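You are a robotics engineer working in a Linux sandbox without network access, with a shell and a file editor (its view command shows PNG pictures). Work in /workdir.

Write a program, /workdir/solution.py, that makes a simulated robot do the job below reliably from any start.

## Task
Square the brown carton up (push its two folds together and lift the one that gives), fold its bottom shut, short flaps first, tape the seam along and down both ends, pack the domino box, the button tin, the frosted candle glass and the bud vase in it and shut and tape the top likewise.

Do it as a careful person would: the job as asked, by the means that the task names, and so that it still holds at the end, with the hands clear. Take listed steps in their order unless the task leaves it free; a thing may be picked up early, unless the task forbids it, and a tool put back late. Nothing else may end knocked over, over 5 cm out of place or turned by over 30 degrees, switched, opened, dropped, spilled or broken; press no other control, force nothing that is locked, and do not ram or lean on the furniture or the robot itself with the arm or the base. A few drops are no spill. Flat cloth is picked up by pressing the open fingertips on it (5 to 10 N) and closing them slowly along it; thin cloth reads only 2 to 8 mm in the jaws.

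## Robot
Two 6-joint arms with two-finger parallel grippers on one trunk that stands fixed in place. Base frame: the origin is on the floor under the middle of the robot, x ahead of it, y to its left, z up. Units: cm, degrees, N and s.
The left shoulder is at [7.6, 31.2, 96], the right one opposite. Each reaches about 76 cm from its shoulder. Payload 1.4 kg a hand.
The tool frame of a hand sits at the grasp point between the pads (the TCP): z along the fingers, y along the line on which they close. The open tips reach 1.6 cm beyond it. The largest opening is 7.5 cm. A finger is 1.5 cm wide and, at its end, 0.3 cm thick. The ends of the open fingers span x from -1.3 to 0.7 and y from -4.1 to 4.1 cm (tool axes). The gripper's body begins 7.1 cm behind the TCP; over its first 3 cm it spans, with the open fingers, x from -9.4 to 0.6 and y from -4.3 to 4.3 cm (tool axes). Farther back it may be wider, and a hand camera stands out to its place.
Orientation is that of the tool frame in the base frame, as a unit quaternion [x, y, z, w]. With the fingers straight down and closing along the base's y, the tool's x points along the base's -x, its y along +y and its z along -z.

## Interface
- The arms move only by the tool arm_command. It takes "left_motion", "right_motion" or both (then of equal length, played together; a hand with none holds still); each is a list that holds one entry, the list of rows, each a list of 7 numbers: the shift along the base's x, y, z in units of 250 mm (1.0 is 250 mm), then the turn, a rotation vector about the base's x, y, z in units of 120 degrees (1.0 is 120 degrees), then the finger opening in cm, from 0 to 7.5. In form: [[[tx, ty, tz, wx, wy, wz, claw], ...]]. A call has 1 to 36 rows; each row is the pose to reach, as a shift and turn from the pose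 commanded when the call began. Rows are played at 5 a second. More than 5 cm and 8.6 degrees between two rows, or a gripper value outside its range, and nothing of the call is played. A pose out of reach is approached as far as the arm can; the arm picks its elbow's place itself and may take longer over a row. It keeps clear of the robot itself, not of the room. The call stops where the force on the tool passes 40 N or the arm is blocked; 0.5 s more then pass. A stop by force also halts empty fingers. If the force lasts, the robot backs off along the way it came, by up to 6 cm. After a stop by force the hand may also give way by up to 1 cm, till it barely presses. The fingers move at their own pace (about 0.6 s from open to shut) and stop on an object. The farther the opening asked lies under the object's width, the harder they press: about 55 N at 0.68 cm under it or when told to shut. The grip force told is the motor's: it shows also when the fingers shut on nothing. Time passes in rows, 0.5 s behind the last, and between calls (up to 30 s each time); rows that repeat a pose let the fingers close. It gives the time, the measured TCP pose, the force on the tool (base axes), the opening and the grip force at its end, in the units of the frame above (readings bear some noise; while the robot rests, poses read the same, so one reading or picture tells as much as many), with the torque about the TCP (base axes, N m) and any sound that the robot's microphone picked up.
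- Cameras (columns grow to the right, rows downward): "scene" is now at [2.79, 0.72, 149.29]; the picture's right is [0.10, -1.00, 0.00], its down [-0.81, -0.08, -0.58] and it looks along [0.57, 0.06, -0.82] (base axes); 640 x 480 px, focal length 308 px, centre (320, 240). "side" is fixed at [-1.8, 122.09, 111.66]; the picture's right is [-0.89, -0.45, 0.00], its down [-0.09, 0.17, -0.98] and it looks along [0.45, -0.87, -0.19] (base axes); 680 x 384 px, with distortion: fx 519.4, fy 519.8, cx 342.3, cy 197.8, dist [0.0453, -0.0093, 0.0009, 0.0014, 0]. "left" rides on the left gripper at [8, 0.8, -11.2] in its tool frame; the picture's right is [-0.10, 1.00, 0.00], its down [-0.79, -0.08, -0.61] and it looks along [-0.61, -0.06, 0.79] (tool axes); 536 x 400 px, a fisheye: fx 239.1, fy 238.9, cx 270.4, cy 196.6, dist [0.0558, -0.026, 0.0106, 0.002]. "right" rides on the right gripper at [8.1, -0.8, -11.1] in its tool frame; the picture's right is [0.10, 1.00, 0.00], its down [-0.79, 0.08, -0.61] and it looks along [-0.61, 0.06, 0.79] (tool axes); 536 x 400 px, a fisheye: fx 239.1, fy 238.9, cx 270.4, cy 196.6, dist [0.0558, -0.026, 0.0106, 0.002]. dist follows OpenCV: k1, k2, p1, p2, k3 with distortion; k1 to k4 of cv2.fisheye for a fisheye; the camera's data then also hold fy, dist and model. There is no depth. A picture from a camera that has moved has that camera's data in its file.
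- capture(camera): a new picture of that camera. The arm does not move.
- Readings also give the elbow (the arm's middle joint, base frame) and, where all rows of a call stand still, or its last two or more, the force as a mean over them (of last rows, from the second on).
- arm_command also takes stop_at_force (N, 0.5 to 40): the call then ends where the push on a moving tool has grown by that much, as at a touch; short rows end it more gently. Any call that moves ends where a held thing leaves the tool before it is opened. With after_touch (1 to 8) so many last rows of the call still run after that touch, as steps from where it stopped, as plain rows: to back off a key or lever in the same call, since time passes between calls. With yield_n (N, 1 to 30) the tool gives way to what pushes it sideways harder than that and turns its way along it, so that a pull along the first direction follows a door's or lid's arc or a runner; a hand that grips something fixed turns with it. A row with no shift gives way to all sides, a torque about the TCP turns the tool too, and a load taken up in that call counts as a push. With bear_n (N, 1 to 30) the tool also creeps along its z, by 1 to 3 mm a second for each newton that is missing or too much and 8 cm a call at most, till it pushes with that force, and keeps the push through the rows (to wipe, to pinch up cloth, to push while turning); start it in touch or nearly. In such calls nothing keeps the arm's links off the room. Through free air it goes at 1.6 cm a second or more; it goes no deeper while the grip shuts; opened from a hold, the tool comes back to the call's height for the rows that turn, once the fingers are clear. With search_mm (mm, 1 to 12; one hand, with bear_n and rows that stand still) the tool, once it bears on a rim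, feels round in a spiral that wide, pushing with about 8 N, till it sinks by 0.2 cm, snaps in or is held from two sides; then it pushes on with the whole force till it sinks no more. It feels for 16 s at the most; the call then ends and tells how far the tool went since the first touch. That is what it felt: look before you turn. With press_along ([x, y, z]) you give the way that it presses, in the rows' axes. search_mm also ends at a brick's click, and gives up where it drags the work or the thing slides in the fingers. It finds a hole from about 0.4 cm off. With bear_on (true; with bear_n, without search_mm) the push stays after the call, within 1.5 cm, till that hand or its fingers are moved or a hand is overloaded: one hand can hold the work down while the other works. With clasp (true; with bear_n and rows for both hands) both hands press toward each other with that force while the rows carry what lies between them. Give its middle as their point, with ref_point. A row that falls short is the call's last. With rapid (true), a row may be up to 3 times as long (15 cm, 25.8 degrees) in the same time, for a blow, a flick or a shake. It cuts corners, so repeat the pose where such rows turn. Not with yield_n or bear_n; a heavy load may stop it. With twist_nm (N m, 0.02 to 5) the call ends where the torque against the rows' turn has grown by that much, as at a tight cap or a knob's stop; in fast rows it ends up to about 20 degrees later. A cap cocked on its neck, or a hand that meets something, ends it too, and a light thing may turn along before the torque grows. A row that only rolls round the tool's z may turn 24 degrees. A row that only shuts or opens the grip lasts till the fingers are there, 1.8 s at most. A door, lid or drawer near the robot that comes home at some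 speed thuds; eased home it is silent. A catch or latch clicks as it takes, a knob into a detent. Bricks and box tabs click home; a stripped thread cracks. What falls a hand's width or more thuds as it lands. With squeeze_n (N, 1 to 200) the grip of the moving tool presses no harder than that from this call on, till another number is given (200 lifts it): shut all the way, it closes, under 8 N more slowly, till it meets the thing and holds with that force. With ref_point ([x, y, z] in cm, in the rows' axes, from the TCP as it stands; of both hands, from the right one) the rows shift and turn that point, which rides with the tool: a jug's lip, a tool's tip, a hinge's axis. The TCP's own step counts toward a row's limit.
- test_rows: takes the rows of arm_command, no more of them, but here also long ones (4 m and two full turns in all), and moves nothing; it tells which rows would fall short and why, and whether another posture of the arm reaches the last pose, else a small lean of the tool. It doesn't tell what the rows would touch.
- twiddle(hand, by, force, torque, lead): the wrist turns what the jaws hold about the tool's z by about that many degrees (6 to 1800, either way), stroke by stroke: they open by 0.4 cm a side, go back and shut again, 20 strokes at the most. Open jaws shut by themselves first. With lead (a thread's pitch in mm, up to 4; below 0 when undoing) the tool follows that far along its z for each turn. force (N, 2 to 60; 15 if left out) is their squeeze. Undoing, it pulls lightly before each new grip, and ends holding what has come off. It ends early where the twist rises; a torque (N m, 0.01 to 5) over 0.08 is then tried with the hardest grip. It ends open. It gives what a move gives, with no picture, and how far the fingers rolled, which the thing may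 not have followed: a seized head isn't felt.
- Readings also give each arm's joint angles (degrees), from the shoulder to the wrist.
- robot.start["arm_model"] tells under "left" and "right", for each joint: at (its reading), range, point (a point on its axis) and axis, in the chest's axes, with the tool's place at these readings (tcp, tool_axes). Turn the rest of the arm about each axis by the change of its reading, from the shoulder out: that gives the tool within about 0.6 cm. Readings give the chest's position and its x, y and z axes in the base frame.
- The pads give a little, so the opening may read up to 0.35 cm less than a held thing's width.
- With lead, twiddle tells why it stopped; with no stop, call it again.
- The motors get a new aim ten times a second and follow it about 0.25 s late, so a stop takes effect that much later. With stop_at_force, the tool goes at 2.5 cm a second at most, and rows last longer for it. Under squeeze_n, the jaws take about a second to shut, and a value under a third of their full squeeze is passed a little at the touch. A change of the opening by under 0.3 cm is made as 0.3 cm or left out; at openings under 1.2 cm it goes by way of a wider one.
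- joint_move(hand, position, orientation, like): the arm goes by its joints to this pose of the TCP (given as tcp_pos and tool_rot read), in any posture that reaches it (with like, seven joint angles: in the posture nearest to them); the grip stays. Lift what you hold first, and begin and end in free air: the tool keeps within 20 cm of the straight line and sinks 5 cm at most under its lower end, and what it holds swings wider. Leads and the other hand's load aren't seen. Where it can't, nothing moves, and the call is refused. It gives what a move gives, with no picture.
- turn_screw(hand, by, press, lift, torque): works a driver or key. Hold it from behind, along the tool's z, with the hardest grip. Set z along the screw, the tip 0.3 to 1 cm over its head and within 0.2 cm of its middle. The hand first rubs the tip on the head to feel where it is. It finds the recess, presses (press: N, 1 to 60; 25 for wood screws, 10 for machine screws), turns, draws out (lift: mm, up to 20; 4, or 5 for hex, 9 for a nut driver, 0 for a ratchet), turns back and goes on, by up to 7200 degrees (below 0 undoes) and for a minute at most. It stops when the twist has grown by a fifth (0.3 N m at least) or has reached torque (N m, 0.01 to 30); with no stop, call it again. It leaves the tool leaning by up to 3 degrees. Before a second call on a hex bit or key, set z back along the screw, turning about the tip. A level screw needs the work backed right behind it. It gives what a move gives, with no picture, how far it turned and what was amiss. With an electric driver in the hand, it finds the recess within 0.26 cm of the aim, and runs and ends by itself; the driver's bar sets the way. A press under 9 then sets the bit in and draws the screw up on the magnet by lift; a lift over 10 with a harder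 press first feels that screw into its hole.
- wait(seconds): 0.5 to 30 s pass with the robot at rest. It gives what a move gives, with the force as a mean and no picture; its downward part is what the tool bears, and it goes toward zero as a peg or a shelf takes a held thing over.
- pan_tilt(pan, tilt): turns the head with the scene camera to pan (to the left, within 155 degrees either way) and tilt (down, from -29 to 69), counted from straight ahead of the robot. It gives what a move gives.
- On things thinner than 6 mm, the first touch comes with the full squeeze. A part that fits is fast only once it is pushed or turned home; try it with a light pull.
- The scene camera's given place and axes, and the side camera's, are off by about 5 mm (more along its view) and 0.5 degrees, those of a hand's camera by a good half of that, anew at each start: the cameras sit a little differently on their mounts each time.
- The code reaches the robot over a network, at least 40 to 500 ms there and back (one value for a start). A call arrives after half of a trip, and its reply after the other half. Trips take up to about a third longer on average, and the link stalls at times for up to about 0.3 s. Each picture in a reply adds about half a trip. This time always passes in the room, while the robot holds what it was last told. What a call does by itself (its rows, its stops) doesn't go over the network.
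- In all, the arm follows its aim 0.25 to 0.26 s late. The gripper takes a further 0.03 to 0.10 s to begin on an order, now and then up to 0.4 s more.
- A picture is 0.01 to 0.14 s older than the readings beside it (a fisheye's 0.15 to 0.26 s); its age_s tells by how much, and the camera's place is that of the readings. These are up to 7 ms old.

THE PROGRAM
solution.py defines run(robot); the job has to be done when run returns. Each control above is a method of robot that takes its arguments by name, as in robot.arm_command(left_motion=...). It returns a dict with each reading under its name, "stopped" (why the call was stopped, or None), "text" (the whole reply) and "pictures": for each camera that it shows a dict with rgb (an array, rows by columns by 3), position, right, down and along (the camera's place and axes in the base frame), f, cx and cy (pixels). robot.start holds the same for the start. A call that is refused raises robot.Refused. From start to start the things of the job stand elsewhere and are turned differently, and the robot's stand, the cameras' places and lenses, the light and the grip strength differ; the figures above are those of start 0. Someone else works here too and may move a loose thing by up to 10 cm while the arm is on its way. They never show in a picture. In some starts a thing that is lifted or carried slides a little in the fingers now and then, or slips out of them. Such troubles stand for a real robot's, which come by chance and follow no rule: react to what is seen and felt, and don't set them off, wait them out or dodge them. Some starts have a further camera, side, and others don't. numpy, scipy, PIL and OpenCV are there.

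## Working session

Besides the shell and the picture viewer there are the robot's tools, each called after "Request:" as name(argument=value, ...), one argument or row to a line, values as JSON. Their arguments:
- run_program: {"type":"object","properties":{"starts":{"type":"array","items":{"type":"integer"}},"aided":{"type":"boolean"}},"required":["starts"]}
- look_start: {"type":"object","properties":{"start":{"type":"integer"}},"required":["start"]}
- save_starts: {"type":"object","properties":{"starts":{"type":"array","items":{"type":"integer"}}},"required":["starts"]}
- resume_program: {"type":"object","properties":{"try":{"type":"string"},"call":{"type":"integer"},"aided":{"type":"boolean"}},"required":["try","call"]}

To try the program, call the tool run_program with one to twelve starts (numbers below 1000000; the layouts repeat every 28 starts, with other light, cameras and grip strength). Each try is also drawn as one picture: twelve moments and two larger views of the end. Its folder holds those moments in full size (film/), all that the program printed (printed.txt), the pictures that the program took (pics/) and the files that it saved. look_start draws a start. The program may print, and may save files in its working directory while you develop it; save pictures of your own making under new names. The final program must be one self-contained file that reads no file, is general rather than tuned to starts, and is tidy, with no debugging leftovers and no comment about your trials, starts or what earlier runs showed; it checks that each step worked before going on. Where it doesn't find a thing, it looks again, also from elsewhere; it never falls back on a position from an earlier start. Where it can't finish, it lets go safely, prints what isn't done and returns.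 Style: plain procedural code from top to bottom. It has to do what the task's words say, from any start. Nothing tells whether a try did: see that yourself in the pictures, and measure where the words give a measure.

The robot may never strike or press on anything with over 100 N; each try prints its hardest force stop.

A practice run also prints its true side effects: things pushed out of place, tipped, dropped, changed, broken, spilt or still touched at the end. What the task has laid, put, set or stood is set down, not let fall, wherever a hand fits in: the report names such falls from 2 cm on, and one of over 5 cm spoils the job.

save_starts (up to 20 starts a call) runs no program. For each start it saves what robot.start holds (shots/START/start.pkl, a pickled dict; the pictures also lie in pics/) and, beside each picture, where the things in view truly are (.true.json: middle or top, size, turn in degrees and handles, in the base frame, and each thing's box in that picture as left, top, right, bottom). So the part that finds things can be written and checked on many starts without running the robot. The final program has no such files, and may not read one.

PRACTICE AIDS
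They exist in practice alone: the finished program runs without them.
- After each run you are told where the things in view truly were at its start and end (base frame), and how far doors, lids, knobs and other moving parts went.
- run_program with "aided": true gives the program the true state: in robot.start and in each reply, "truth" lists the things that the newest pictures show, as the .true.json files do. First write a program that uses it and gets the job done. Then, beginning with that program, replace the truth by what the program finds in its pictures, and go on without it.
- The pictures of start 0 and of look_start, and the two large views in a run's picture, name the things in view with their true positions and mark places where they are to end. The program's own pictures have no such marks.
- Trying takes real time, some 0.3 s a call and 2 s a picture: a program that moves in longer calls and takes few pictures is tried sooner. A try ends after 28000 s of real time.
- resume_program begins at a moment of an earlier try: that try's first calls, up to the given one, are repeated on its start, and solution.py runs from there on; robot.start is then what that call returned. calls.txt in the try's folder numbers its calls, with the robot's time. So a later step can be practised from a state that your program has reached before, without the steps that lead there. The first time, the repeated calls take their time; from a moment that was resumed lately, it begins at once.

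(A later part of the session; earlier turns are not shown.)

```bash
cd /workdir && wc -l src/* && cat src/10_kin* src/20_motion*
```

```text
  179 src/10_kin.py
  151 src/20_motion.py
   42 src/30_world.py
  353 src/32_vision.py
  106 src/35_hands.py
  255 src/40_carton.py
   61 src/42_turn.py
  159 src/45_tape.py
  189 src/50_things.py
  256 src/60_job.py
 1751 total
"""Makes up a flat carton, tapes its bottom, packs four things in it, and shuts and tapes its top.

Lengths are in cm, angles in degrees, forces in N. A pose is (place, axes) or (place, axes, opening).
"""
import itertools

import cv2
import numpy as np
from scipy import ndimage, optimize
from scipy.spatial.transform import Rotation

X, Y, Z = np.eye(3)
TABLE = 74.0
SIDE = {'left': 1.0, 'right': -1.0}
OTHER = {'left': 'right', 'right': 'left'}
DOWN = np.diag([-1.0, 1.0, -1.0])


class Trouble(Exception):
    """A step did not work."""


# ---------------------------------------------------------------- geometry

def vec(*numbers):
    return np.array(numbers, float)


def unit(v):
    return np.asarray(v, float) / np.linalg.norm(v)


def capped(v, length):
    return v * min(1.0, length / max(np.linalg.norm(v), 1e-6))


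def sin(angle):
    return np.sin(np.radians(angle))


def cos(angle):
    return np.cos(np.radians(angle))


def bearing(v):
    return np.degrees(np.arctan2(v[1], v[0]))


def wrap(angle, period=360):
    return (angle + period / 2) % period - period / 2


def turned(v):
    return cv2.Rodrigues(np.radians(v))[0]


def rot(axis, angle):
    return turned(unit(axis) * angle)


def rotvec(R):
    return Rotation.from_matrix(R).as_rotvec(degrees=True)


def frame(z, x):
    """Tool axes with the fingers along z and the camera side as near to x as may be."""
    z = unit(z)
    x = unit(x - z * np.dot(x, z))
    return np.column_stack([x, np.cross(z, x), z])


def leaning(toward, lean):
    """Tool axes with the fingers down, but pointing toward this side by lean; the camera is on the other side."""
    return frame(toward * sin(lean) - Z * cos(lean), -toward)


# ---------------------------------------------------------------- the arms

LOW = vec(-148, -88, 2, -88, 2, -118)
HIGH = vec(173, 118, 175, 88, 178, 118)
STIFFNESS = vec(80, 80, 80, 10, 10, 10)


def joints_for(hand, p, R):
    """The six joint angles of a pose, and the degrees left to the nearest joint's end (below 0: out of reach)."""
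    s = SIDE[hand]
    w = p - 16.63 * R[:, 2] - 4.4 * R[:, 0] - vec(6, 30 * s, 96)
    pan = bearing(w)
    A = rot(Z, -pan) @ R
    pitch = bearing((A[2, 2], A[0, 2])) % 360
    lean = np.degrees(np.arcsin(np.clip(A[1, 2], -1, 1)))
    out, up = np.hypot(w[0], w[1]) - 2 - 7.4 * sin(pitch), w[2] - 7.4 * cos(pitch)
    stretch = (out ** 2 + up ** 2 - 26.4 ** 2 - 25.224 ** 2) / (2 * 26.4 * 25.224)
    bend = np.degrees(np.arccos(np.clip(stretch, -1, 1)))
    shoulder = bearing((up, out)) - bearing((26.4 + 25.224 * cos(bend), 25.224 * sin(bend)))
    elbow = bend + 13.76
    roll = bearing(((rot(Y, pitch) @ rot(X, -lean)).T @ A)[:, 0])
    q = vec(-s * pan, shoulder, elbow, pitch - shoulder - elbow, 90 + s * lean, -s * roll)
    return q, min((q - LOW).min(), (HIGH - q).min(), bend - 10 if stretch < 1 else -10 - 100 * (stretch - 1))


def chain(hand, q):
    """The tool's place and axes at these joint angles, with a point on each joint's axis and that axis."""
    s = SIDE[hand]
    p, R = vec(6, 30 * s, 96), np.eye(3)
    links = (((0, 0, 0), -s * Z, 0), ((2, 0, 0), Y, 0), ((0, 0, 26.4), Y, 90), ((24.5, 0, 6), Y, 90),
             ((0, 0, -7.4), s * X, 90), ((0, 0, 0), s * Z, 0))
    points, axes = [], []
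    for (shift, axis, zero), angle in zip(links, q):
        p = p + R @ shift
        points.append(p)
        axes.append(R @ axis)
        R = R @ turned(axis * (angle - zero))
    return p + R @ vec(-4.4, 0, -16.63), R @ DOWN, np.array(points), np.array(axes)


def room(hand, p, R):
    return joints_for(hand, p, R)[1]


def reachable(hand, p, R, margin=3.0):
    """The tool's axes, turned as little as is needed for the arm to reach p."""
    for _ in range(30):
        if room(hand, p, R) >= margin:
            break
        R = max((rot(axis, d) @ R for axis in (X, Y, Z) for d in (-1.5, 1.5)), key=lambda Q: room(hand, p, Q))
    return R


def bending(hand, q, push, at):
    """How far the soft joints give when a point of the tool pushes with this force."""
    p, R, points, axes = chain(hand, q)
    return np.degrees(np.cross(axes, (p + R @ at - points) / 100) @ push / STIFFNESS)


def loaded(hand, p, R, push, at=(0, 0, 1.3)):
    """The pose to ask for so that the arm rests at p, R while a point of the tool pushes with this force."""
    q = joints_for(hand, p, R)[0]
    return chain(hand, q + bending(hand, q, push, at))[:2]


def tips_at(hand, tip, R, opening, push=(0, 0, 0)):
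    """The pose that puts the point between the fingertips at tip, pushing with this force."""
    R = reachable(hand, tip - 1.5 * R[:, 2], R, 5)
    return (*loaded(hand, tip - 1.5 * R[:, 2], R, push), opening)


def hand_balls(hand, p, R, opening):
    """Balls (x, y, z, radius) that fill the fingers, the hand, its camera and the wrist."""
    balls = []
    for z, back, half in ((1.3, -0.7, 0.2), (0.2, -1.8, 0.35), (-1.2, -3.0, 0.55), (-2.8, -4.4, 0.75),
                          (-4.4, -6.0, 0.95), (-6.0, -8.3, 1.15)):
        for x in np.linspace(0.6 - half, back, int(2 - back / 1.3)):
            balls += [(x, s * (opening / 2 + half), z, half) for s in (1, -1)]
    balls += [(x, y, -8.0, 0.95) for x in np.linspace(-8.6, -0.2, 6) for y in np.linspace(-3.5, 3.5, 5)]
    balls += [(-4.4, 0, z, 3.0) for z in (-11, -13, -15, -17.5)] + [(-8.2, 0, -9.6, 1.5)]
    balls += [(x, 0.6 * SIDE[hand], -11.8, 0.6) for x in (0, 1.5, 3, 4.5, 6)] + [(8.4, 0.8 * SIDE[hand], -11.8, 1.9)]
    balls = np.array(balls)
    balls[:, :3] = p + balls[:, :3] @ R.T
    return balls


def arm_balls(hand, p, R):
    """Balls that fill the wrist motor and the two long links."""
    _, _, points, axes = chain(hand, joints_for(hand, p, R)[0])
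    balls = [(*(points[4] + SIDE[hand] * d * axes[4]), 4.0) for d in (0.0, 4.0, 8.0)]
    for a, b in ((3, 2), (2, 1)):
        balls += [(*(points[a] + f * (points[b] - points[a])), 4.5) for f in np.linspace(0, 1, 7)]
    return np.array(balls)


def gap_to_block(balls, middle, axes, half):
    """The least distance from the balls to a block (below 0 inside it)."""
    d = np.abs((balls[:, :3] - middle) @ axes) - half
    return (np.linalg.norm(np.maximum(d, 0), axis=1) + np.minimum(d.max(1), 0) - balls[:, 3]).min()


def gap_to_trunk(balls):
    return (np.maximum(balls[:, 0] - 16.5, balls[:, 2] - 91.5) - balls[:, 3]).min()


# ---------------------------------------------------------------- moving

LINK = {}       # the robot and its last reply
AIM = {}        # for each hand: the pose that is wanted
SENT = {}       # the pose that was commanded for it
HEADING = {}    # the way that each joint last went, from -1 to 1
LOAD = {}       # the weight in the hand, and its place in the tool's axes
TAKEN = {}      # the pose at which the hand took that weight up
EMPTY = (0.0, np.zeros(3))


def begin(robot):
    LINK.update(robot=robot, reply=robot.start)
    for hand in SIDE:
        AIM[hand] = (*pose(hand), float(np.clip(opening(hand), 0, 7.5)))
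        SENT[hand] = pose(hand)
        HEADING[hand], LOAD[hand] = np.zeros(6), EMPTY


def call(name, **arguments):
    robot = LINK['robot']
    try:
        reply = getattr(robot, name)(**arguments)
    except robot.Refused as refusal:
        raise Trouble(f'the robot refused: {refusal}')
    if 'left_tcp_pos' in reply:
        LINK['reply'] = reply
    return reply


def pose(hand):
    reply = LINK['reply']
    return vec(*reply[hand + '_tcp_pos']), Rotation.from_quat(reply[hand + '_tool_rot']).as_matrix()


def fingertips(hand):
    p, R = pose(hand)
    return p + 1.5 * R[:, 2]


def opening(hand):
    return LINK['reply'][hand + '_gripper_width']


def between(a, b, f):
    return a[0] + f * (b[0] - a[0]), turned(f * rotvec(b[1] @ a[1].T)) @ a[1]


def rows_apart(a, b, shift, turn):
    return max(np.linalg.norm(b[0] - a[0]) / shift, np.linalg.norm(rotvec(b[1] @ a[1].T)) / turn)


def lead(hand, before, after):
    """The command that takes the hand to a pose: each joint is sent ahead by what friction and load keep it back."""
    q = joints_for(hand, *after[:2])[0]
    way = HEADING[hand] = np.clip(HEADING[hand] + (q - joints_for(hand, *before[:2])[0]) / 0.3, -1, 1)
    reach = np.linalg.norm(after[0][:2] - 10 * after[1][:2, 2] - vec(6, 30 * SIDE[hand]))
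    lag = vec(0.25, 0.026 * reach, 0.6 if way[2] > 0 else 0.95, 1.2, 0.75, 0.75)
    q = q + way * lag + bending(hand, q, LOAD[hand][0] * Z, LOAD[hand][1])
    return (*chain(hand, np.clip(q, LOW + 0.5, HIGH - 0.5))[:2], after[2])


def send(hand):
    """Commands a hand's pose outright. Rows count from the commanded pose, and one that falls short shifts it."""
    call('joint_move', hand=hand, position=SENT[hand][0].tolist(), like=LINK['reply'][hand + '_joint angles'],
         orientation=Rotation.from_matrix(SENT[hand][1]).as_quat().tolist())


def halt(hands, stopped):
    """After a call that ended early: makes the poses at which the hands stand their commanded ones, as a stop does."""
    for hand in SIDE if stopped else hands:
        SENT[hand], AIM[hand], HEADING[hand] = pose(hand), (*pose(hand), AIM[hand][2]), np.zeros(6)
        if not stopped:
            send(hand)


def move(left=None, right=None, speed=20.0, turn=38.0, **how):
    """Takes one or both hands through their poses, in step with each other. Gives the sounds heard meanwhile."""
    ways = {hand: way if isinstance(way, list) else [way] for hand, way in (('left', left), ('right', right)) if way}
    track = {hand: [] for hand in ways}
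    for k in range(max(map(len, ways.values()))):
        start = dict(AIM)
        goal = {hand: way[min(k, len(way) - 1)] for hand, way in ways.items()}
        count = int(max(rows_apart(start[hand], goal[hand], speed / 5, turn / 5) for hand in ways) + 0.999) or 1
        for f in np.arange(1, count + 1) / count:
            step = {}
            for hand in ways:
                p, R = between(start[hand], goal[hand], f)
                before, AIM[hand] = AIM[hand], (p, reachable(hand, p, R), goal[hand][2])
                step[hand] = (track[hand][-1] if track[hand] else SENT[hand], lead(hand, before, AIM[hand]))
            parts = int(max(rows_apart(*pair, 4.9, 8.5) for pair in step.values())) + 1
            for hand, (a, b) in step.items():
                track[hand] += [(*between(a, b, part / parts), b[2]) for part in range(1, parts + 1)]
    sounds = ''
    for first in range(0, len(next(iter(track.values()))), 36):
        rows = {hand + '_motion': [[[*((p - SENT[hand][0]) / 25).tolist(), *(rotvec(R @ SENT[hand][1].T) / 120).tolist(),
                                     float(g)] for p, R, g in track[hand][first:first + 36]]] for hand in ways}
        reply = call('arm_command', **rows, **how)
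        sounds += str(reply.get('heard', ''))
        if reply['stopped'] or 'out of reach' in reply['text']:
            halt(ways, reply['stopped'])
            raise Trouble(reply['stopped'] or 'a pose was out of reach')
        SENT.update({hand: track[hand][first:first + 36][-1][:2] for hand in ways})
    return sounds


def swing(hand, goal):
    """Poses that take the hand to the goal by turning all joints evenly, without sagging on the way."""
    start = AIM[hand]
    q0, q1 = (joints_for(hand, *end[:2])[0] for end in (start, goal))
    count = int(np.abs(q1 - q0).max() / 12) + 1
    way = []
    for f in np.arange(1, count + 1) / count:
        p, R = chain(hand, q0 + f * (q1 - q0))[:2]
        way.append((vec(*p[:2], max(p[2], start[0][2] + f * (goal[0][2] - start[0][2]))), R, goal[2]))
    return way


def grip(hand, width, force=30):
    """Opens or shuts the fingers where they are, and tells how wide they stand."""
    try:
        move(**{hand: [(*AIM[hand][:2], width)] * 2}, squeeze_n=force)
    except Trouble:
        if abs(opening(hand) - width) > 0.5:
            raise
    return opening(hand)


def rest(*hands):
    """Takes the hands out to the sides, where they hide little."""
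    move(**{hand: swing(hand, (vec(30, 42 * SIDE[hand], 106), leaning(X, 20), 7.5)) for hand in hands}, speed=24)
    for hand in hands:
        if rows_apart(pose(hand), AIM[hand], 0.8, 2.2) > 1:
            send(hand)


def shifted(hand, by, width=None):
    p, R, g = AIM[hand]
    return p + by, R, g if width is None else width


def felt(hand, at=(0, 0, 1.3)):
    """The force with which a point of the tool pushes, from how far the joints stand off their aim."""
    p, R = pose(hand)
    q = joints_for(hand, p, R)[0]
    _, _, points, axes = chain(hand, q)
    torque = STIFFNESS * np.radians(joints_for(hand, *AIM[hand][:2])[0] - q)
    trust = vec(1, 1, 1, 4, 6, 6)
    return np.linalg.lstsq(np.cross(axes, (p + R @ at - points) / 100) * trust[:, None], torque * trust, rcond=None)[0]
```

```bash
cd /workdir && cat src/30_world* src/32_vision* 
```

```text
# ---------------------------------------------------------------- what stands on the table

SIZE = {
    'domino box': (11.0, 5.0, 3.4), 'button tin': (8.5, 5.2, 3.4), 'frosted candle glass': (5.4, 5.4, 6.4),
    'bud vase': (4.8, 4.8, 7.2), 'tape gun': (30.7, 12.5, 5.8), 'tall shaker': (7.6, 3.9, 9.5),
    'short shaker': (6.0, 3.9, 5.5), 'leaflet': (1.0, 42.0, 29.7),
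}
WORLD = {}      # for each thing that has been found: its middle and its turn
EDGES = {}      # the table's near, right and left edge
PACKED = []     # the things that are in the carton
PLACES = {}     # where the carton is to be for each kind of work
CARTON = {}     # how the carton was last seen
GUESSES = []    # how it may have become since

# How the carton's axes (across, along, toward the end being worked on) lie in each of its stances.
LYING = np.column_stack([Z, Y, -X])
STANDING = np.eye(3)
ON_END = np.column_stack([-Y, Z, -X])
FLAT = 88.7     # the shear of the flat carton
TAPING = 79.0   # the carton's turn for taping, at which the gun's arm reaches both ends and passes the other arm


def block_of(name, place=None):
    """The middle, axes and half sizes of a block round a thing, where it stands or at another place."""
    (middle, turn), size = place or WORLD[name], vec(*SIZE[name])
    axes = rot(Z, turn) @ rot(Y, 30 * (name == 'leaflet'))
    return vec(*middle[:2], TABLE) + axes[:, 2] * size[2] / 2, axes, size / 2


def side_wall():
    """The room's wall that runs along the table's right edge, as a block."""
    return vec(50, EDGES['right'] - 11.5, 100), np.eye(3), vec(80, 10, 100)


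def is_round(name):
    return SIZE[name][0] == SIZE[name][1]


def inside_table(p):
    return np.min([p[0] - EDGES['near'], p[1] - EDGES['right'], EDGES['left'] - p[1]], axis=0)


# ---------------------------------------------------------------- seeing

# Redness and blueness against the table's green, the least and the most brightness, and the spread of the hue.
COLOURS = {
    'card': (0.415, -0.12, -2.0, 1.2, 0.05), 'red': (1.1, 0.0, -1.5, 1.0, 0.15), 'blue': (-0.1, 0.55, -1.5, 0.8, 0.2),
    'orange': (0.65, -0.52, -1.2, 0.8, 0.13), 'grey': (0.19, 0.17, -0.45, 1.0, 0.04), 'beige': (0.21, 0.07, -0.2, 0.7, 0.04),
    'white': (0.24, 0.12, 0.55, 2.0, 0.08),
}
GREEN = {}      # the table's colour in each camera
OFFSET = np.zeros(3)    # what is to be added to places seen by the scene camera to get the arms' places


def project(pic, points):
    """The pixels at which a picture shows these points."""
    x, y, z = np.moveaxis((points - pic['position']) @ pic['axes'], -1, 0)
    if pic.get('model') == 'fisheye':
        r = np.hypot(x, y) + 1e-9
        a = np.minimum(np.arctan2(r, z), 1.6)
        scale = a * np.polyval([*pic['dist'][3::-1], 1], a * a) / r
    else:
        scale = 1 / np.maximum(z, 1e-3)
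    return np.stack([pic['cx'] + pic['f'] * x * scale, pic['cy'] + pic['f'] * y * scale], -1)


def read_picture(camera, pic):
    """Adds to a picture each pixel's redness, blueness and brightness against the table's."""
    logs = np.log(cv2.GaussianBlur(pic['rgb'].astype(np.float32), (0, 0), 0.7) + 4)
    red, green, blue = np.moveaxis(logs, -1, 0)
    table = (red - green < -0.08) & (np.abs(blue - green + 0.15) < 0.2) & (green > 3.5)
    if table.sum() > 4000 or camera not in GREEN:
        GREEN[camera] = np.median(logs[table], axis=0) if table.any() else np.log(vec(76, 92, 79))
    red, green, blue = np.moveaxis(logs - GREEN[camera].astype(np.float32), -1, 0)
    return dict(pic, tints=np.dstack([red - green, blue - green, (red + green + blue) / 3, np.ones_like(red)]),
                cx=pic['cx'] - 0.5, cy=pic['cy'] - 0.5,
                axes=np.column_stack([pic['right'], pic['down'], pic['along']]),
                position=vec(*pic['position']) + OFFSET * (camera == 'scene'))


def picture(camera):
    return read_picture(camera, call('capture', camera=camera)['pictures'][camera])


def likeness(tints, colour):
    """For each pixel: 1 where it has the colour, -1 where it shows the table, 0 where it shows something else."""
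    u, v, dim, bright, spread = COLOURS[colour]
    redness, blueness, light, free = np.moveaxis(tints, -1, 0)
    part = (redness * u + blueness * v) / (u * u + v * v)
    astray = np.hypot(redness - np.clip(part, -0.3, 1.35) * u, blueness - np.clip(part, -0.3, 1.35) * v)
    fits = np.clip(2 - astray / np.maximum(spread * part, 0.06), 0, 1) * np.where(part < 0.5, light < 0.4, (light > dim) & (light < bright))
    return np.clip(4 * part - 2, -1, 1) * fits * free


def from_above(pic, image, level, step=1.0):
    """The image laid on a level over the table, with the place of each of its cells."""
    places = np.stack([*np.mgrid[14:100:step, -78:64:step], np.full(np.mgrid[14:100:step, -78:64:step][0].shape, level)], -1)
    pixels = project(pic, places).astype(np.float32)
    return cv2.remap(image.astype(np.float32), pixels[..., 0], pixels[..., 1], cv2.INTER_LINEAR), places


def zoomed(pic, points, margin, size):
    """The part of a picture that shows these points and a margin around them, enlarged to a given size."""
    pixels = project(pic, np.vstack([points + margin * way for way in (X, -X, Y, -Y)]))
    low, high = np.maximum(pixels.min(0), -50), np.minimum(pixels.max(0), 700)
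    scale = size / max((high - low).max(), 10)
    shape = np.maximum((high - low) * scale, 4).astype(int)
    tints = cv2.warpAffine(pic['tints'], np.column_stack([np.eye(2), -low]) * scale, tuple(shape.tolist()))
    return dict(pic, tints=tints, f=pic['f'] * scale, cx=(pic['cx'] - low[0]) * scale, cy=(pic['cy'] - low[1]) * scale)


def paint(pic, parts):
    """An image that holds in each pixel the number of the last of these convex parts that covers it."""
    labels = np.zeros(pic['tints'].shape[:2], np.uint8)
    for number, points in enumerate(parts, 1):
        hull = cv2.convexHull(np.clip(project(pic, points) * 16, -1e6, 1e6).astype(np.int32))
        cv2.fillConvexPoly(labels, hull, number, shift=4)
    return labels


def climb(worth, start, steps, rounds=4):
    """Changes numbers by ever smaller steps for as long as their worth grows."""
    best, value = np.array(start, float), worth(start)
    for level in range(rounds):
        for _ in range(8):
            before = value
            for change in np.diag(steps)[np.nonzero(steps)] / 2 ** level:
                for trial in (best + change, best - change):
                    new = worth(trial)
                    if new > value:
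                        best, value = trial, new
                        break
            if value == before:
                break
    return best, value


def brick(size, middle):
    return np.array(list(itertools.product((-0.5, 0.5), repeat=3))) * size + middle


def rounded(*rings, middle=(0, 0)):
    """Points on level rings (radius, height)."""
    return np.array([(middle[0] + r * cos(a), middle[1] + r * sin(a), z) for r, z in rings for a in range(0, 360, 20)])


def shape_of(name):
    """The coloured convex parts of a thing, as it stands on the table."""
    length, width, height = SIZE[name]
    if name == 'tape gun':
        return [('red', brick((12.6, 2.0, 3.6), (-9.0, -1.75, 2.9))), ('orange', rounded((5.3, 0.6), (5.3, 5.4), middle=(3.5, 0.8))),
                ('red', rounded((3.4, 5.6), middle=(3.5, 0.8)))]
    if name == 'bud vase':
        return [('orange', rounded((1.7, 0), (2.4, 1.5), (2.4, 3.0), (1.3, 5.0))), ('orange', rounded((1.2, 5.0), (1.4, 7.1)))]
    if name == 'frosted candle glass':
        return [('grey', rounded((2.2, 0.6), (2.75, 6.6)))]
    if name == 'leaflet':
        return [('white', brick((0, width, height), (0, 0, height / 2)) @ rot(Y, 30).T)]
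    if 'shaker' in name:
        return [('beige', np.vstack([rounded((1.6, 0.3), (2.2, height - 0.4), middle=(end * (length / 2 - 1.7), 0)) for end in (1, -1)]))]
    return [('red' if name == 'domino box' else 'blue', brick(SIZE[name], (0, 0, height / 2)))]


def placed(shape, x, y, turn):
    return [points @ rot(Z, turn).T + vec(x, y, TABLE) for _, points in shape]


def parts_of(name):
    return placed(shape_of(name), *WORLD[name][0][:2], WORLD[name][1]) if name in WORLD else []


def spill(like, inside):
    """How much of a colour shows just outside an outline."""
    rim = ndimage.binary_dilation(inside, iterations=8) & ~ndimage.binary_dilation(inside, iterations=3)
    return np.maximum(like, 0)[rim].sum() / max(rim.sum(), 1)


def fit_thing(pic, name, place, reach=4.0):
    """Fits a thing's outline near a place. Gives how well it shows there (1 at best), and its place."""
    shape = shape_of(name)
    start = vec(*place[0][:2], place[1])
    view = zoomed(pic, np.vstack(placed(shape, *start)), reach, 150)
    maps = [likeness(view['tints'], colour) for colour, _ in shape]

    def worth(numbers):
        labels = paint(view, placed(shape, *numbers))
        return sum(like[labels == number].sum() for number, like in enumerate(maps, 1))
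    steps = vec(1.6, 1.6, 0 if is_round(name) else 12)
    best, value = climb(worth, start, steps, 5)
    inside = paint(view, placed(shape, *best)) > 0
    area = max(view['tints'][inside, 3].sum(), 0.6 * inside.sum(), 200)
    return value / area - spill(np.max(maps, axis=0), inside), (best[:2], best[2])


def find_thing(pic, name):
    """Tries the likeliest spots on the table for a thing. Gives how well it shows at the best one, and its place."""
    colour, points = shape_of(name)[name == 'tape gun']
    middle = points.mean(0)
    like, places = from_above(pic, likeness(pic['tints'], colour), TABLE + middle[2])
    blur = min(SIZE[name][1] / 3, 8)
    blobs = ndimage.gaussian_filter(np.maximum(like, 0), blur) - ndimage.gaussian_filter(np.maximum(like, 0), 2 * blur)
    peaks = (blobs == ndimage.maximum_filter(blobs, 5)) & (inside_table(np.moveaxis(places, -1, 0)) > -1)
    turns = [0] if is_round(name) or name == 'leaflet' else range(0, 360 if name == 'tape gun' else 180, 45)
    found = [fit_thing(pic, name, WORLD[name])] if name in WORLD else []
    if not found or found[0][0] < 0.65:
        for spot in places[peaks][np.argsort(-blobs[peaks])[:3]]:
            found += [fit_thing(pic, name, (spot - rot(Z, turn) @ middle, turn), reach=6) for turn in turns]
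    return max(found, key=lambda one: one[0], default=(0, None))


def claim(pic, parts):
    """Marks the pixels of something that has been found, so that they count for nothing else."""
    pic['tints'][ndimage.binary_dilation(paint(pic, parts) > 0), 3] = 0


def find_edges(pic):
    green, places = from_above(pic, np.hypot(pic['tints'][..., 0], pic['tints'][..., 1]) < 0.1, TABLE, 0.5)
    top = places[ndimage.binary_opening(green > 0.5, iterations=2)]
    if len(top) < 4000:
        raise Trouble('the table is not to be seen')
    EDGES.update(near=np.percentile(top[:, 0], 0.3), right=np.percentile(top[:, 1], 0.2), left=np.percentile(top[:, 1], 99.8))


def carton_panels(numbers):
    """The corners of the carton's walls and flaps, and its middle, for x, y, turn, shear and four flap angles."""
    x, y, turn, shear, *flaps = numbers
    across, along = 7.67 * vec(cos(shear), sin(shear), 0), 11.17 * Y
    panels = []
    for middle, half, height, angle in zip((across, -across, along, -along), (along, along, across, across), (5.1, 5.1, 4.7, 4.7), flaps):
        out = unit(np.cross(half, Z))
        out *= np.sign(out @ middle)
        middle, narrow = middle + 0.17 * out, half - 0.2 * unit(half)
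        low, high = middle - height * Z, middle + height * Z
        rim = high + 7.5 * (cos(angle) * Z - sin(angle) * out)
        foot = low - 7.5 * (out if CARTON['shut'] else Z)
        panels += [(low - half, low + half, high + half, high - half), (high - narrow, high + narrow, rim + narrow, rim - narrow),
                   (low - narrow, low + narrow, foot + narrow, foot - narrow)]
    panels = np.array(panels) @ (rot(Z, turn) @ CARTON['stance']).T
    mid = vec(x, y, TABLE - panels[..., 2].min())
    return panels + mid, mid


def carton_numbers():
    return vec(*CARTON['mid'][:2], CARTON['turn'], CARTON['shear'], *CARTON['flaps'])


def fit_carton(pic, start):
    """Fits the carton's outline and the edges between its panels.

    Gives how much of the picture that explains, how well it shows (1 at best), and its numbers."""
    view = zoomed(pic, carton_panels(start)[0].reshape(-1, 3), 6, 260)
    card, tape = likeness(view['tints'], 'card'), likeness(view['tints'], 'orange')
    like = np.where(tape > 0, np.maximum(tape, card), card)
    behind = paint(view, parts_of('leaflet')) > 0
    like[behind] -= np.maximum(likeness(view['tints'], 'white'), 0)[behind] + 0.2 * (like[behind] <= 0)
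    weight, light = np.maximum(card, 0), np.clip(view['tints'][..., 2], -0.3, 0.7)
    layers = [(like - 6 * weight * light ** 2).ravel(), weight.ravel(), (weight * light).ravel()]

    def labels(numbers):
        panels = carton_panels(numbers)[0]
        middles = panels.mean(1)
        return paint(view, panels[np.argsort(middles[:, 2] - np.linalg.norm(middles - pic['position'], axis=1))])

    def worth(numbers):
        each = labels(numbers).ravel()
        gain, area, total = (np.bincount(each, layer, 13)[1:] for layer in layers)
        unlikely = 5 * np.abs((numbers - start)[3:]).sum() + 50 * np.maximum(numbers[4:] - 98, 0).sum()
        return gain.sum() + 6 * (total ** 2 / (area + 1e-3)).sum() - unlikely
    locked = abs(CARTON['shear']) > 80 or CARTON['shut'] or max(CARTON['flaps'][2:]) > 70
    best = climb(worth, start, vec(2, 2, 6, 0, 0, 0, 0, 0), 2)[0]
    best, value = climb(worth, best, vec(1, 1, 3, 0 if locked else 6, *[12 * CARTON['stance'][2, 2]] * 4), 5)
    inside = labels(best) > 0
    shows = like[inside].sum() / max(np.abs(like[inside]).sum(), 0.7 * inside.sum(), 200) - 2 * spill(like * ~behind, inside)
    return value * (pic['f'] / view['f']) ** 2, shows, best


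def keep_carton(numbers):
    panels, mid = carton_panels(numbers)
    CARTON.update(mid=mid, turn=numbers[2], shear=numbers[3], flaps=list(numbers[4:]))
    corners = (panels.reshape(-1, 3) - mid) @ rot(Z, numbers[2])
    WORLD['carton'] = (mid + rot(Z, numbers[2]) @ (corners.max(0) + corners.min(0)) / 2, numbers[2])
    SIZE['carton'] = tuple(np.ptp(corners, axis=0))
    return mid, rot(Z, numbers[2])


def expect(**changes):
    """Notes what the next step is to make of the carton."""
    GUESSES.append(dict(GUESSES[-1] if GUESSES else CARTON, **changes))


def see_carton():
    """Looks whether the carton is as it was or as expected, if need be farther around. Gives its middle and its axes."""
    pic, guesses, fits = picture('scene'), GUESSES + [dict(CARTON)], []
    for off in sorted(itertools.product((0, -7, 7), (0, -7, 7), (0, -25, 25)), key=np.count_nonzero):
        for guess in guesses:
            CARTON.update(guess)
            fits.append((*fit_carton(pic, carton_numbers() + vec(*off, 0, 0, 0, 0, 0)), guess))
        _, shows, numbers, guess = max(fits, key=lambda fit: fit[0])
        if shows > 0.85:
            break
    if shows < 0.65:
        CARTON.update(guesses[-1])
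        raise Trouble('the carton is not to be made out')
    CARTON.update(guess)
    GUESSES.clear()
    return keep_carton(numbers)


def find_flat(pic):
    """Finds the flat carton. Its bottom flaps are those that leave the short wall on the left in the upper layer."""
    like, places = from_above(pic, likeness(pic['tints'], 'card'), TABLE + 0.7, 0.5)
    patches = ndimage.label(ndimage.binary_opening(like > 0.3, iterations=3) & (inside_table(np.moveaxis(places, -1, 0)) > -2)
                            & (places[..., 0] < EDGES['near'] + 60))[0]
    if not patches.any():
        return False
    middle, size, turn = cv2.minAreaRect(places[patches == np.bincount(patches.ravel())[1:].argmax() + 1][:, :2].astype(np.float32))
    CARTON.update(stance=LYING, shut=False, shear=-FLAT, flaps=[0, 0, 0, 0])
    _, shows, best = fit_carton(pic, vec(*middle, wrap(turn + 90 * (size[0] > size[1]), 180), -FLAT, 0, 0, 0, 0))
    mid, A = keep_carton(best)
    spots = mid + 0.3 * Z + np.arange(-11, 11.1, 0.5)[:, None, None] * A[:, 0] + np.arange(-6, 6.01, 0.1)[:, None] * A[:, 1]
    pixels = project(pic, spots).astype(np.float32)
    light = cv2.remap(pic['tints'][..., 2], pixels[..., 0], pixels[..., 1], cv2.INTER_LINEAR).mean(0)
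    groove = (light[:-14] + light[14:]) / 2 - light[7:-7]
    if groove[:40].max() > groove[-40:].max():
        keep_carton(best + vec(0, 0, wrap(best[2] + 180) - best[2], 0, 0, 0, 0, 0))
    print('flat', shows, groove[:40].max() * 100, groove[-40:].max() * 100)
    if shows < 0.7:
        CARTON.clear()
    return bool(CARTON)


def look():
    """Finds all that stands on the table. Gives the names of the things that show well."""
    pic, shown = picture('scene'), []
    if not PLACES or not EDGES:
        find_edges(pic)
    for name in ('leaflet', 'carton', 'tape gun', 'tall shaker', 'short shaker', 'bud vase', 'button tin', 'domino box', 'frosted candle glass'):
        if name == 'carton':
            if CARTON or find_flat(pic):
                claim(pic, carton_panels(carton_numbers())[0])
                shown.append(name)
        elif name not in PACKED:
            shows, place = find_thing(pic, name)
            if shows > (0.33 if name in ('leaflet', 'domino box') else 0.45):
                WORLD[name] = (place[0], 0 if is_round(name) else place[1])
                claim(pic, parts_of(name))
                shown.append(name)
    return shown


def look_for(*names):
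    """Looks till these things show well, also with the head turned and the hands drawn farther back."""
    for pan, out in ((0, 0), (15, 7), (-15, 7)):
        if out:
            move(**{hand: (vec(30 - out, 42 * SIDE[hand], 108), leaning(X, 10), AIM[hand][2]) for hand in SIDE})
            call('pan_tilt', pan=pan, tilt=55)
        missing = set(names) - set(look())
        if out:
            call('pan_tilt', pan=0, tilt=55)
        if not missing:
            return
    raise Trouble('not found: ' + ', '.join(missing))


def finger_astray(pic, hand):
    """How far the scene camera sees the tip of a hand's nearer finger from where the arm's readings put it."""
    p, R = pose(hand)
    side, half = -np.sign(R[0, 1]), opening(hand) / 2
    edge = ((0.6, 0.8, 0.3), (-0.8, 0.8, 0.3), (-2.3, -0.8, 0.75), (-7.0, -5.6, 2.0), (0.6, -5.6, 2.0))
    finger = p + np.array([(x, side * (half + y), z) for x, z, thick in edge for y in (0, thick)]) @ R.T
    window = p + R @ vec(0, side * half, 0.8) + rounded((2.4, 0))
    view = zoomed(pic, window, 3, 200)
    redness, blueness, light, _ = np.moveaxis(view['tints'], -1, 0)
    dim = np.min([(-0.17 - light) * 6, (blueness + 0.06) * 25, (redness - 0.07) * 25], axis=0)
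    grey = np.clip(np.maximum((blueness - 0.08) * 15, dim), -1, 1)

    def worth(off):
        near, inside = (paint(view, [part + vec(*off, 0)]) > 0 for part in (window, finger))
        return (grey[near & inside].sum() - np.maximum(grey, 0)[near & ~inside].sum()) / max((near & inside).sum(), 50)
    return max((climb(worth, start, vec(0.5, 0.5)) for start in itertools.product((-1.2, 0, 1.2), (-1, 0, 1))), key=lambda found: found[1])


def calibrate():
    """Shows the scene camera both hands' fingertips, to learn how far off it sees things."""
    middle = vec(*PLACES['folding'], TABLE + 13)
    ways = {hand: tips_at(hand, middle + 8 * SIDE[hand] * Y, leaning(-SIDE[hand] * Y, 42), 5) for hand in SIDE}
    move(**{hand: swing(hand, (ways[hand][0] + 9 * Z, *ways[hand][1:])) + [ways[hand]] for hand in SIDE})
    pic = picture('scene')
    found = [off for off, shows in (finger_astray(pic, hand) for hand in SIDE) if shows > 0.5]
    print('calibrate', *[finger_astray(pic, hand) for hand in SIDE])
    OFFSET[:2] -= np.sum(found, axis=0) / (len(found) + 0.3)
    move(**{hand: shifted(hand, 9 * Z) for hand in SIDE})
    rest('left', 'right')
```

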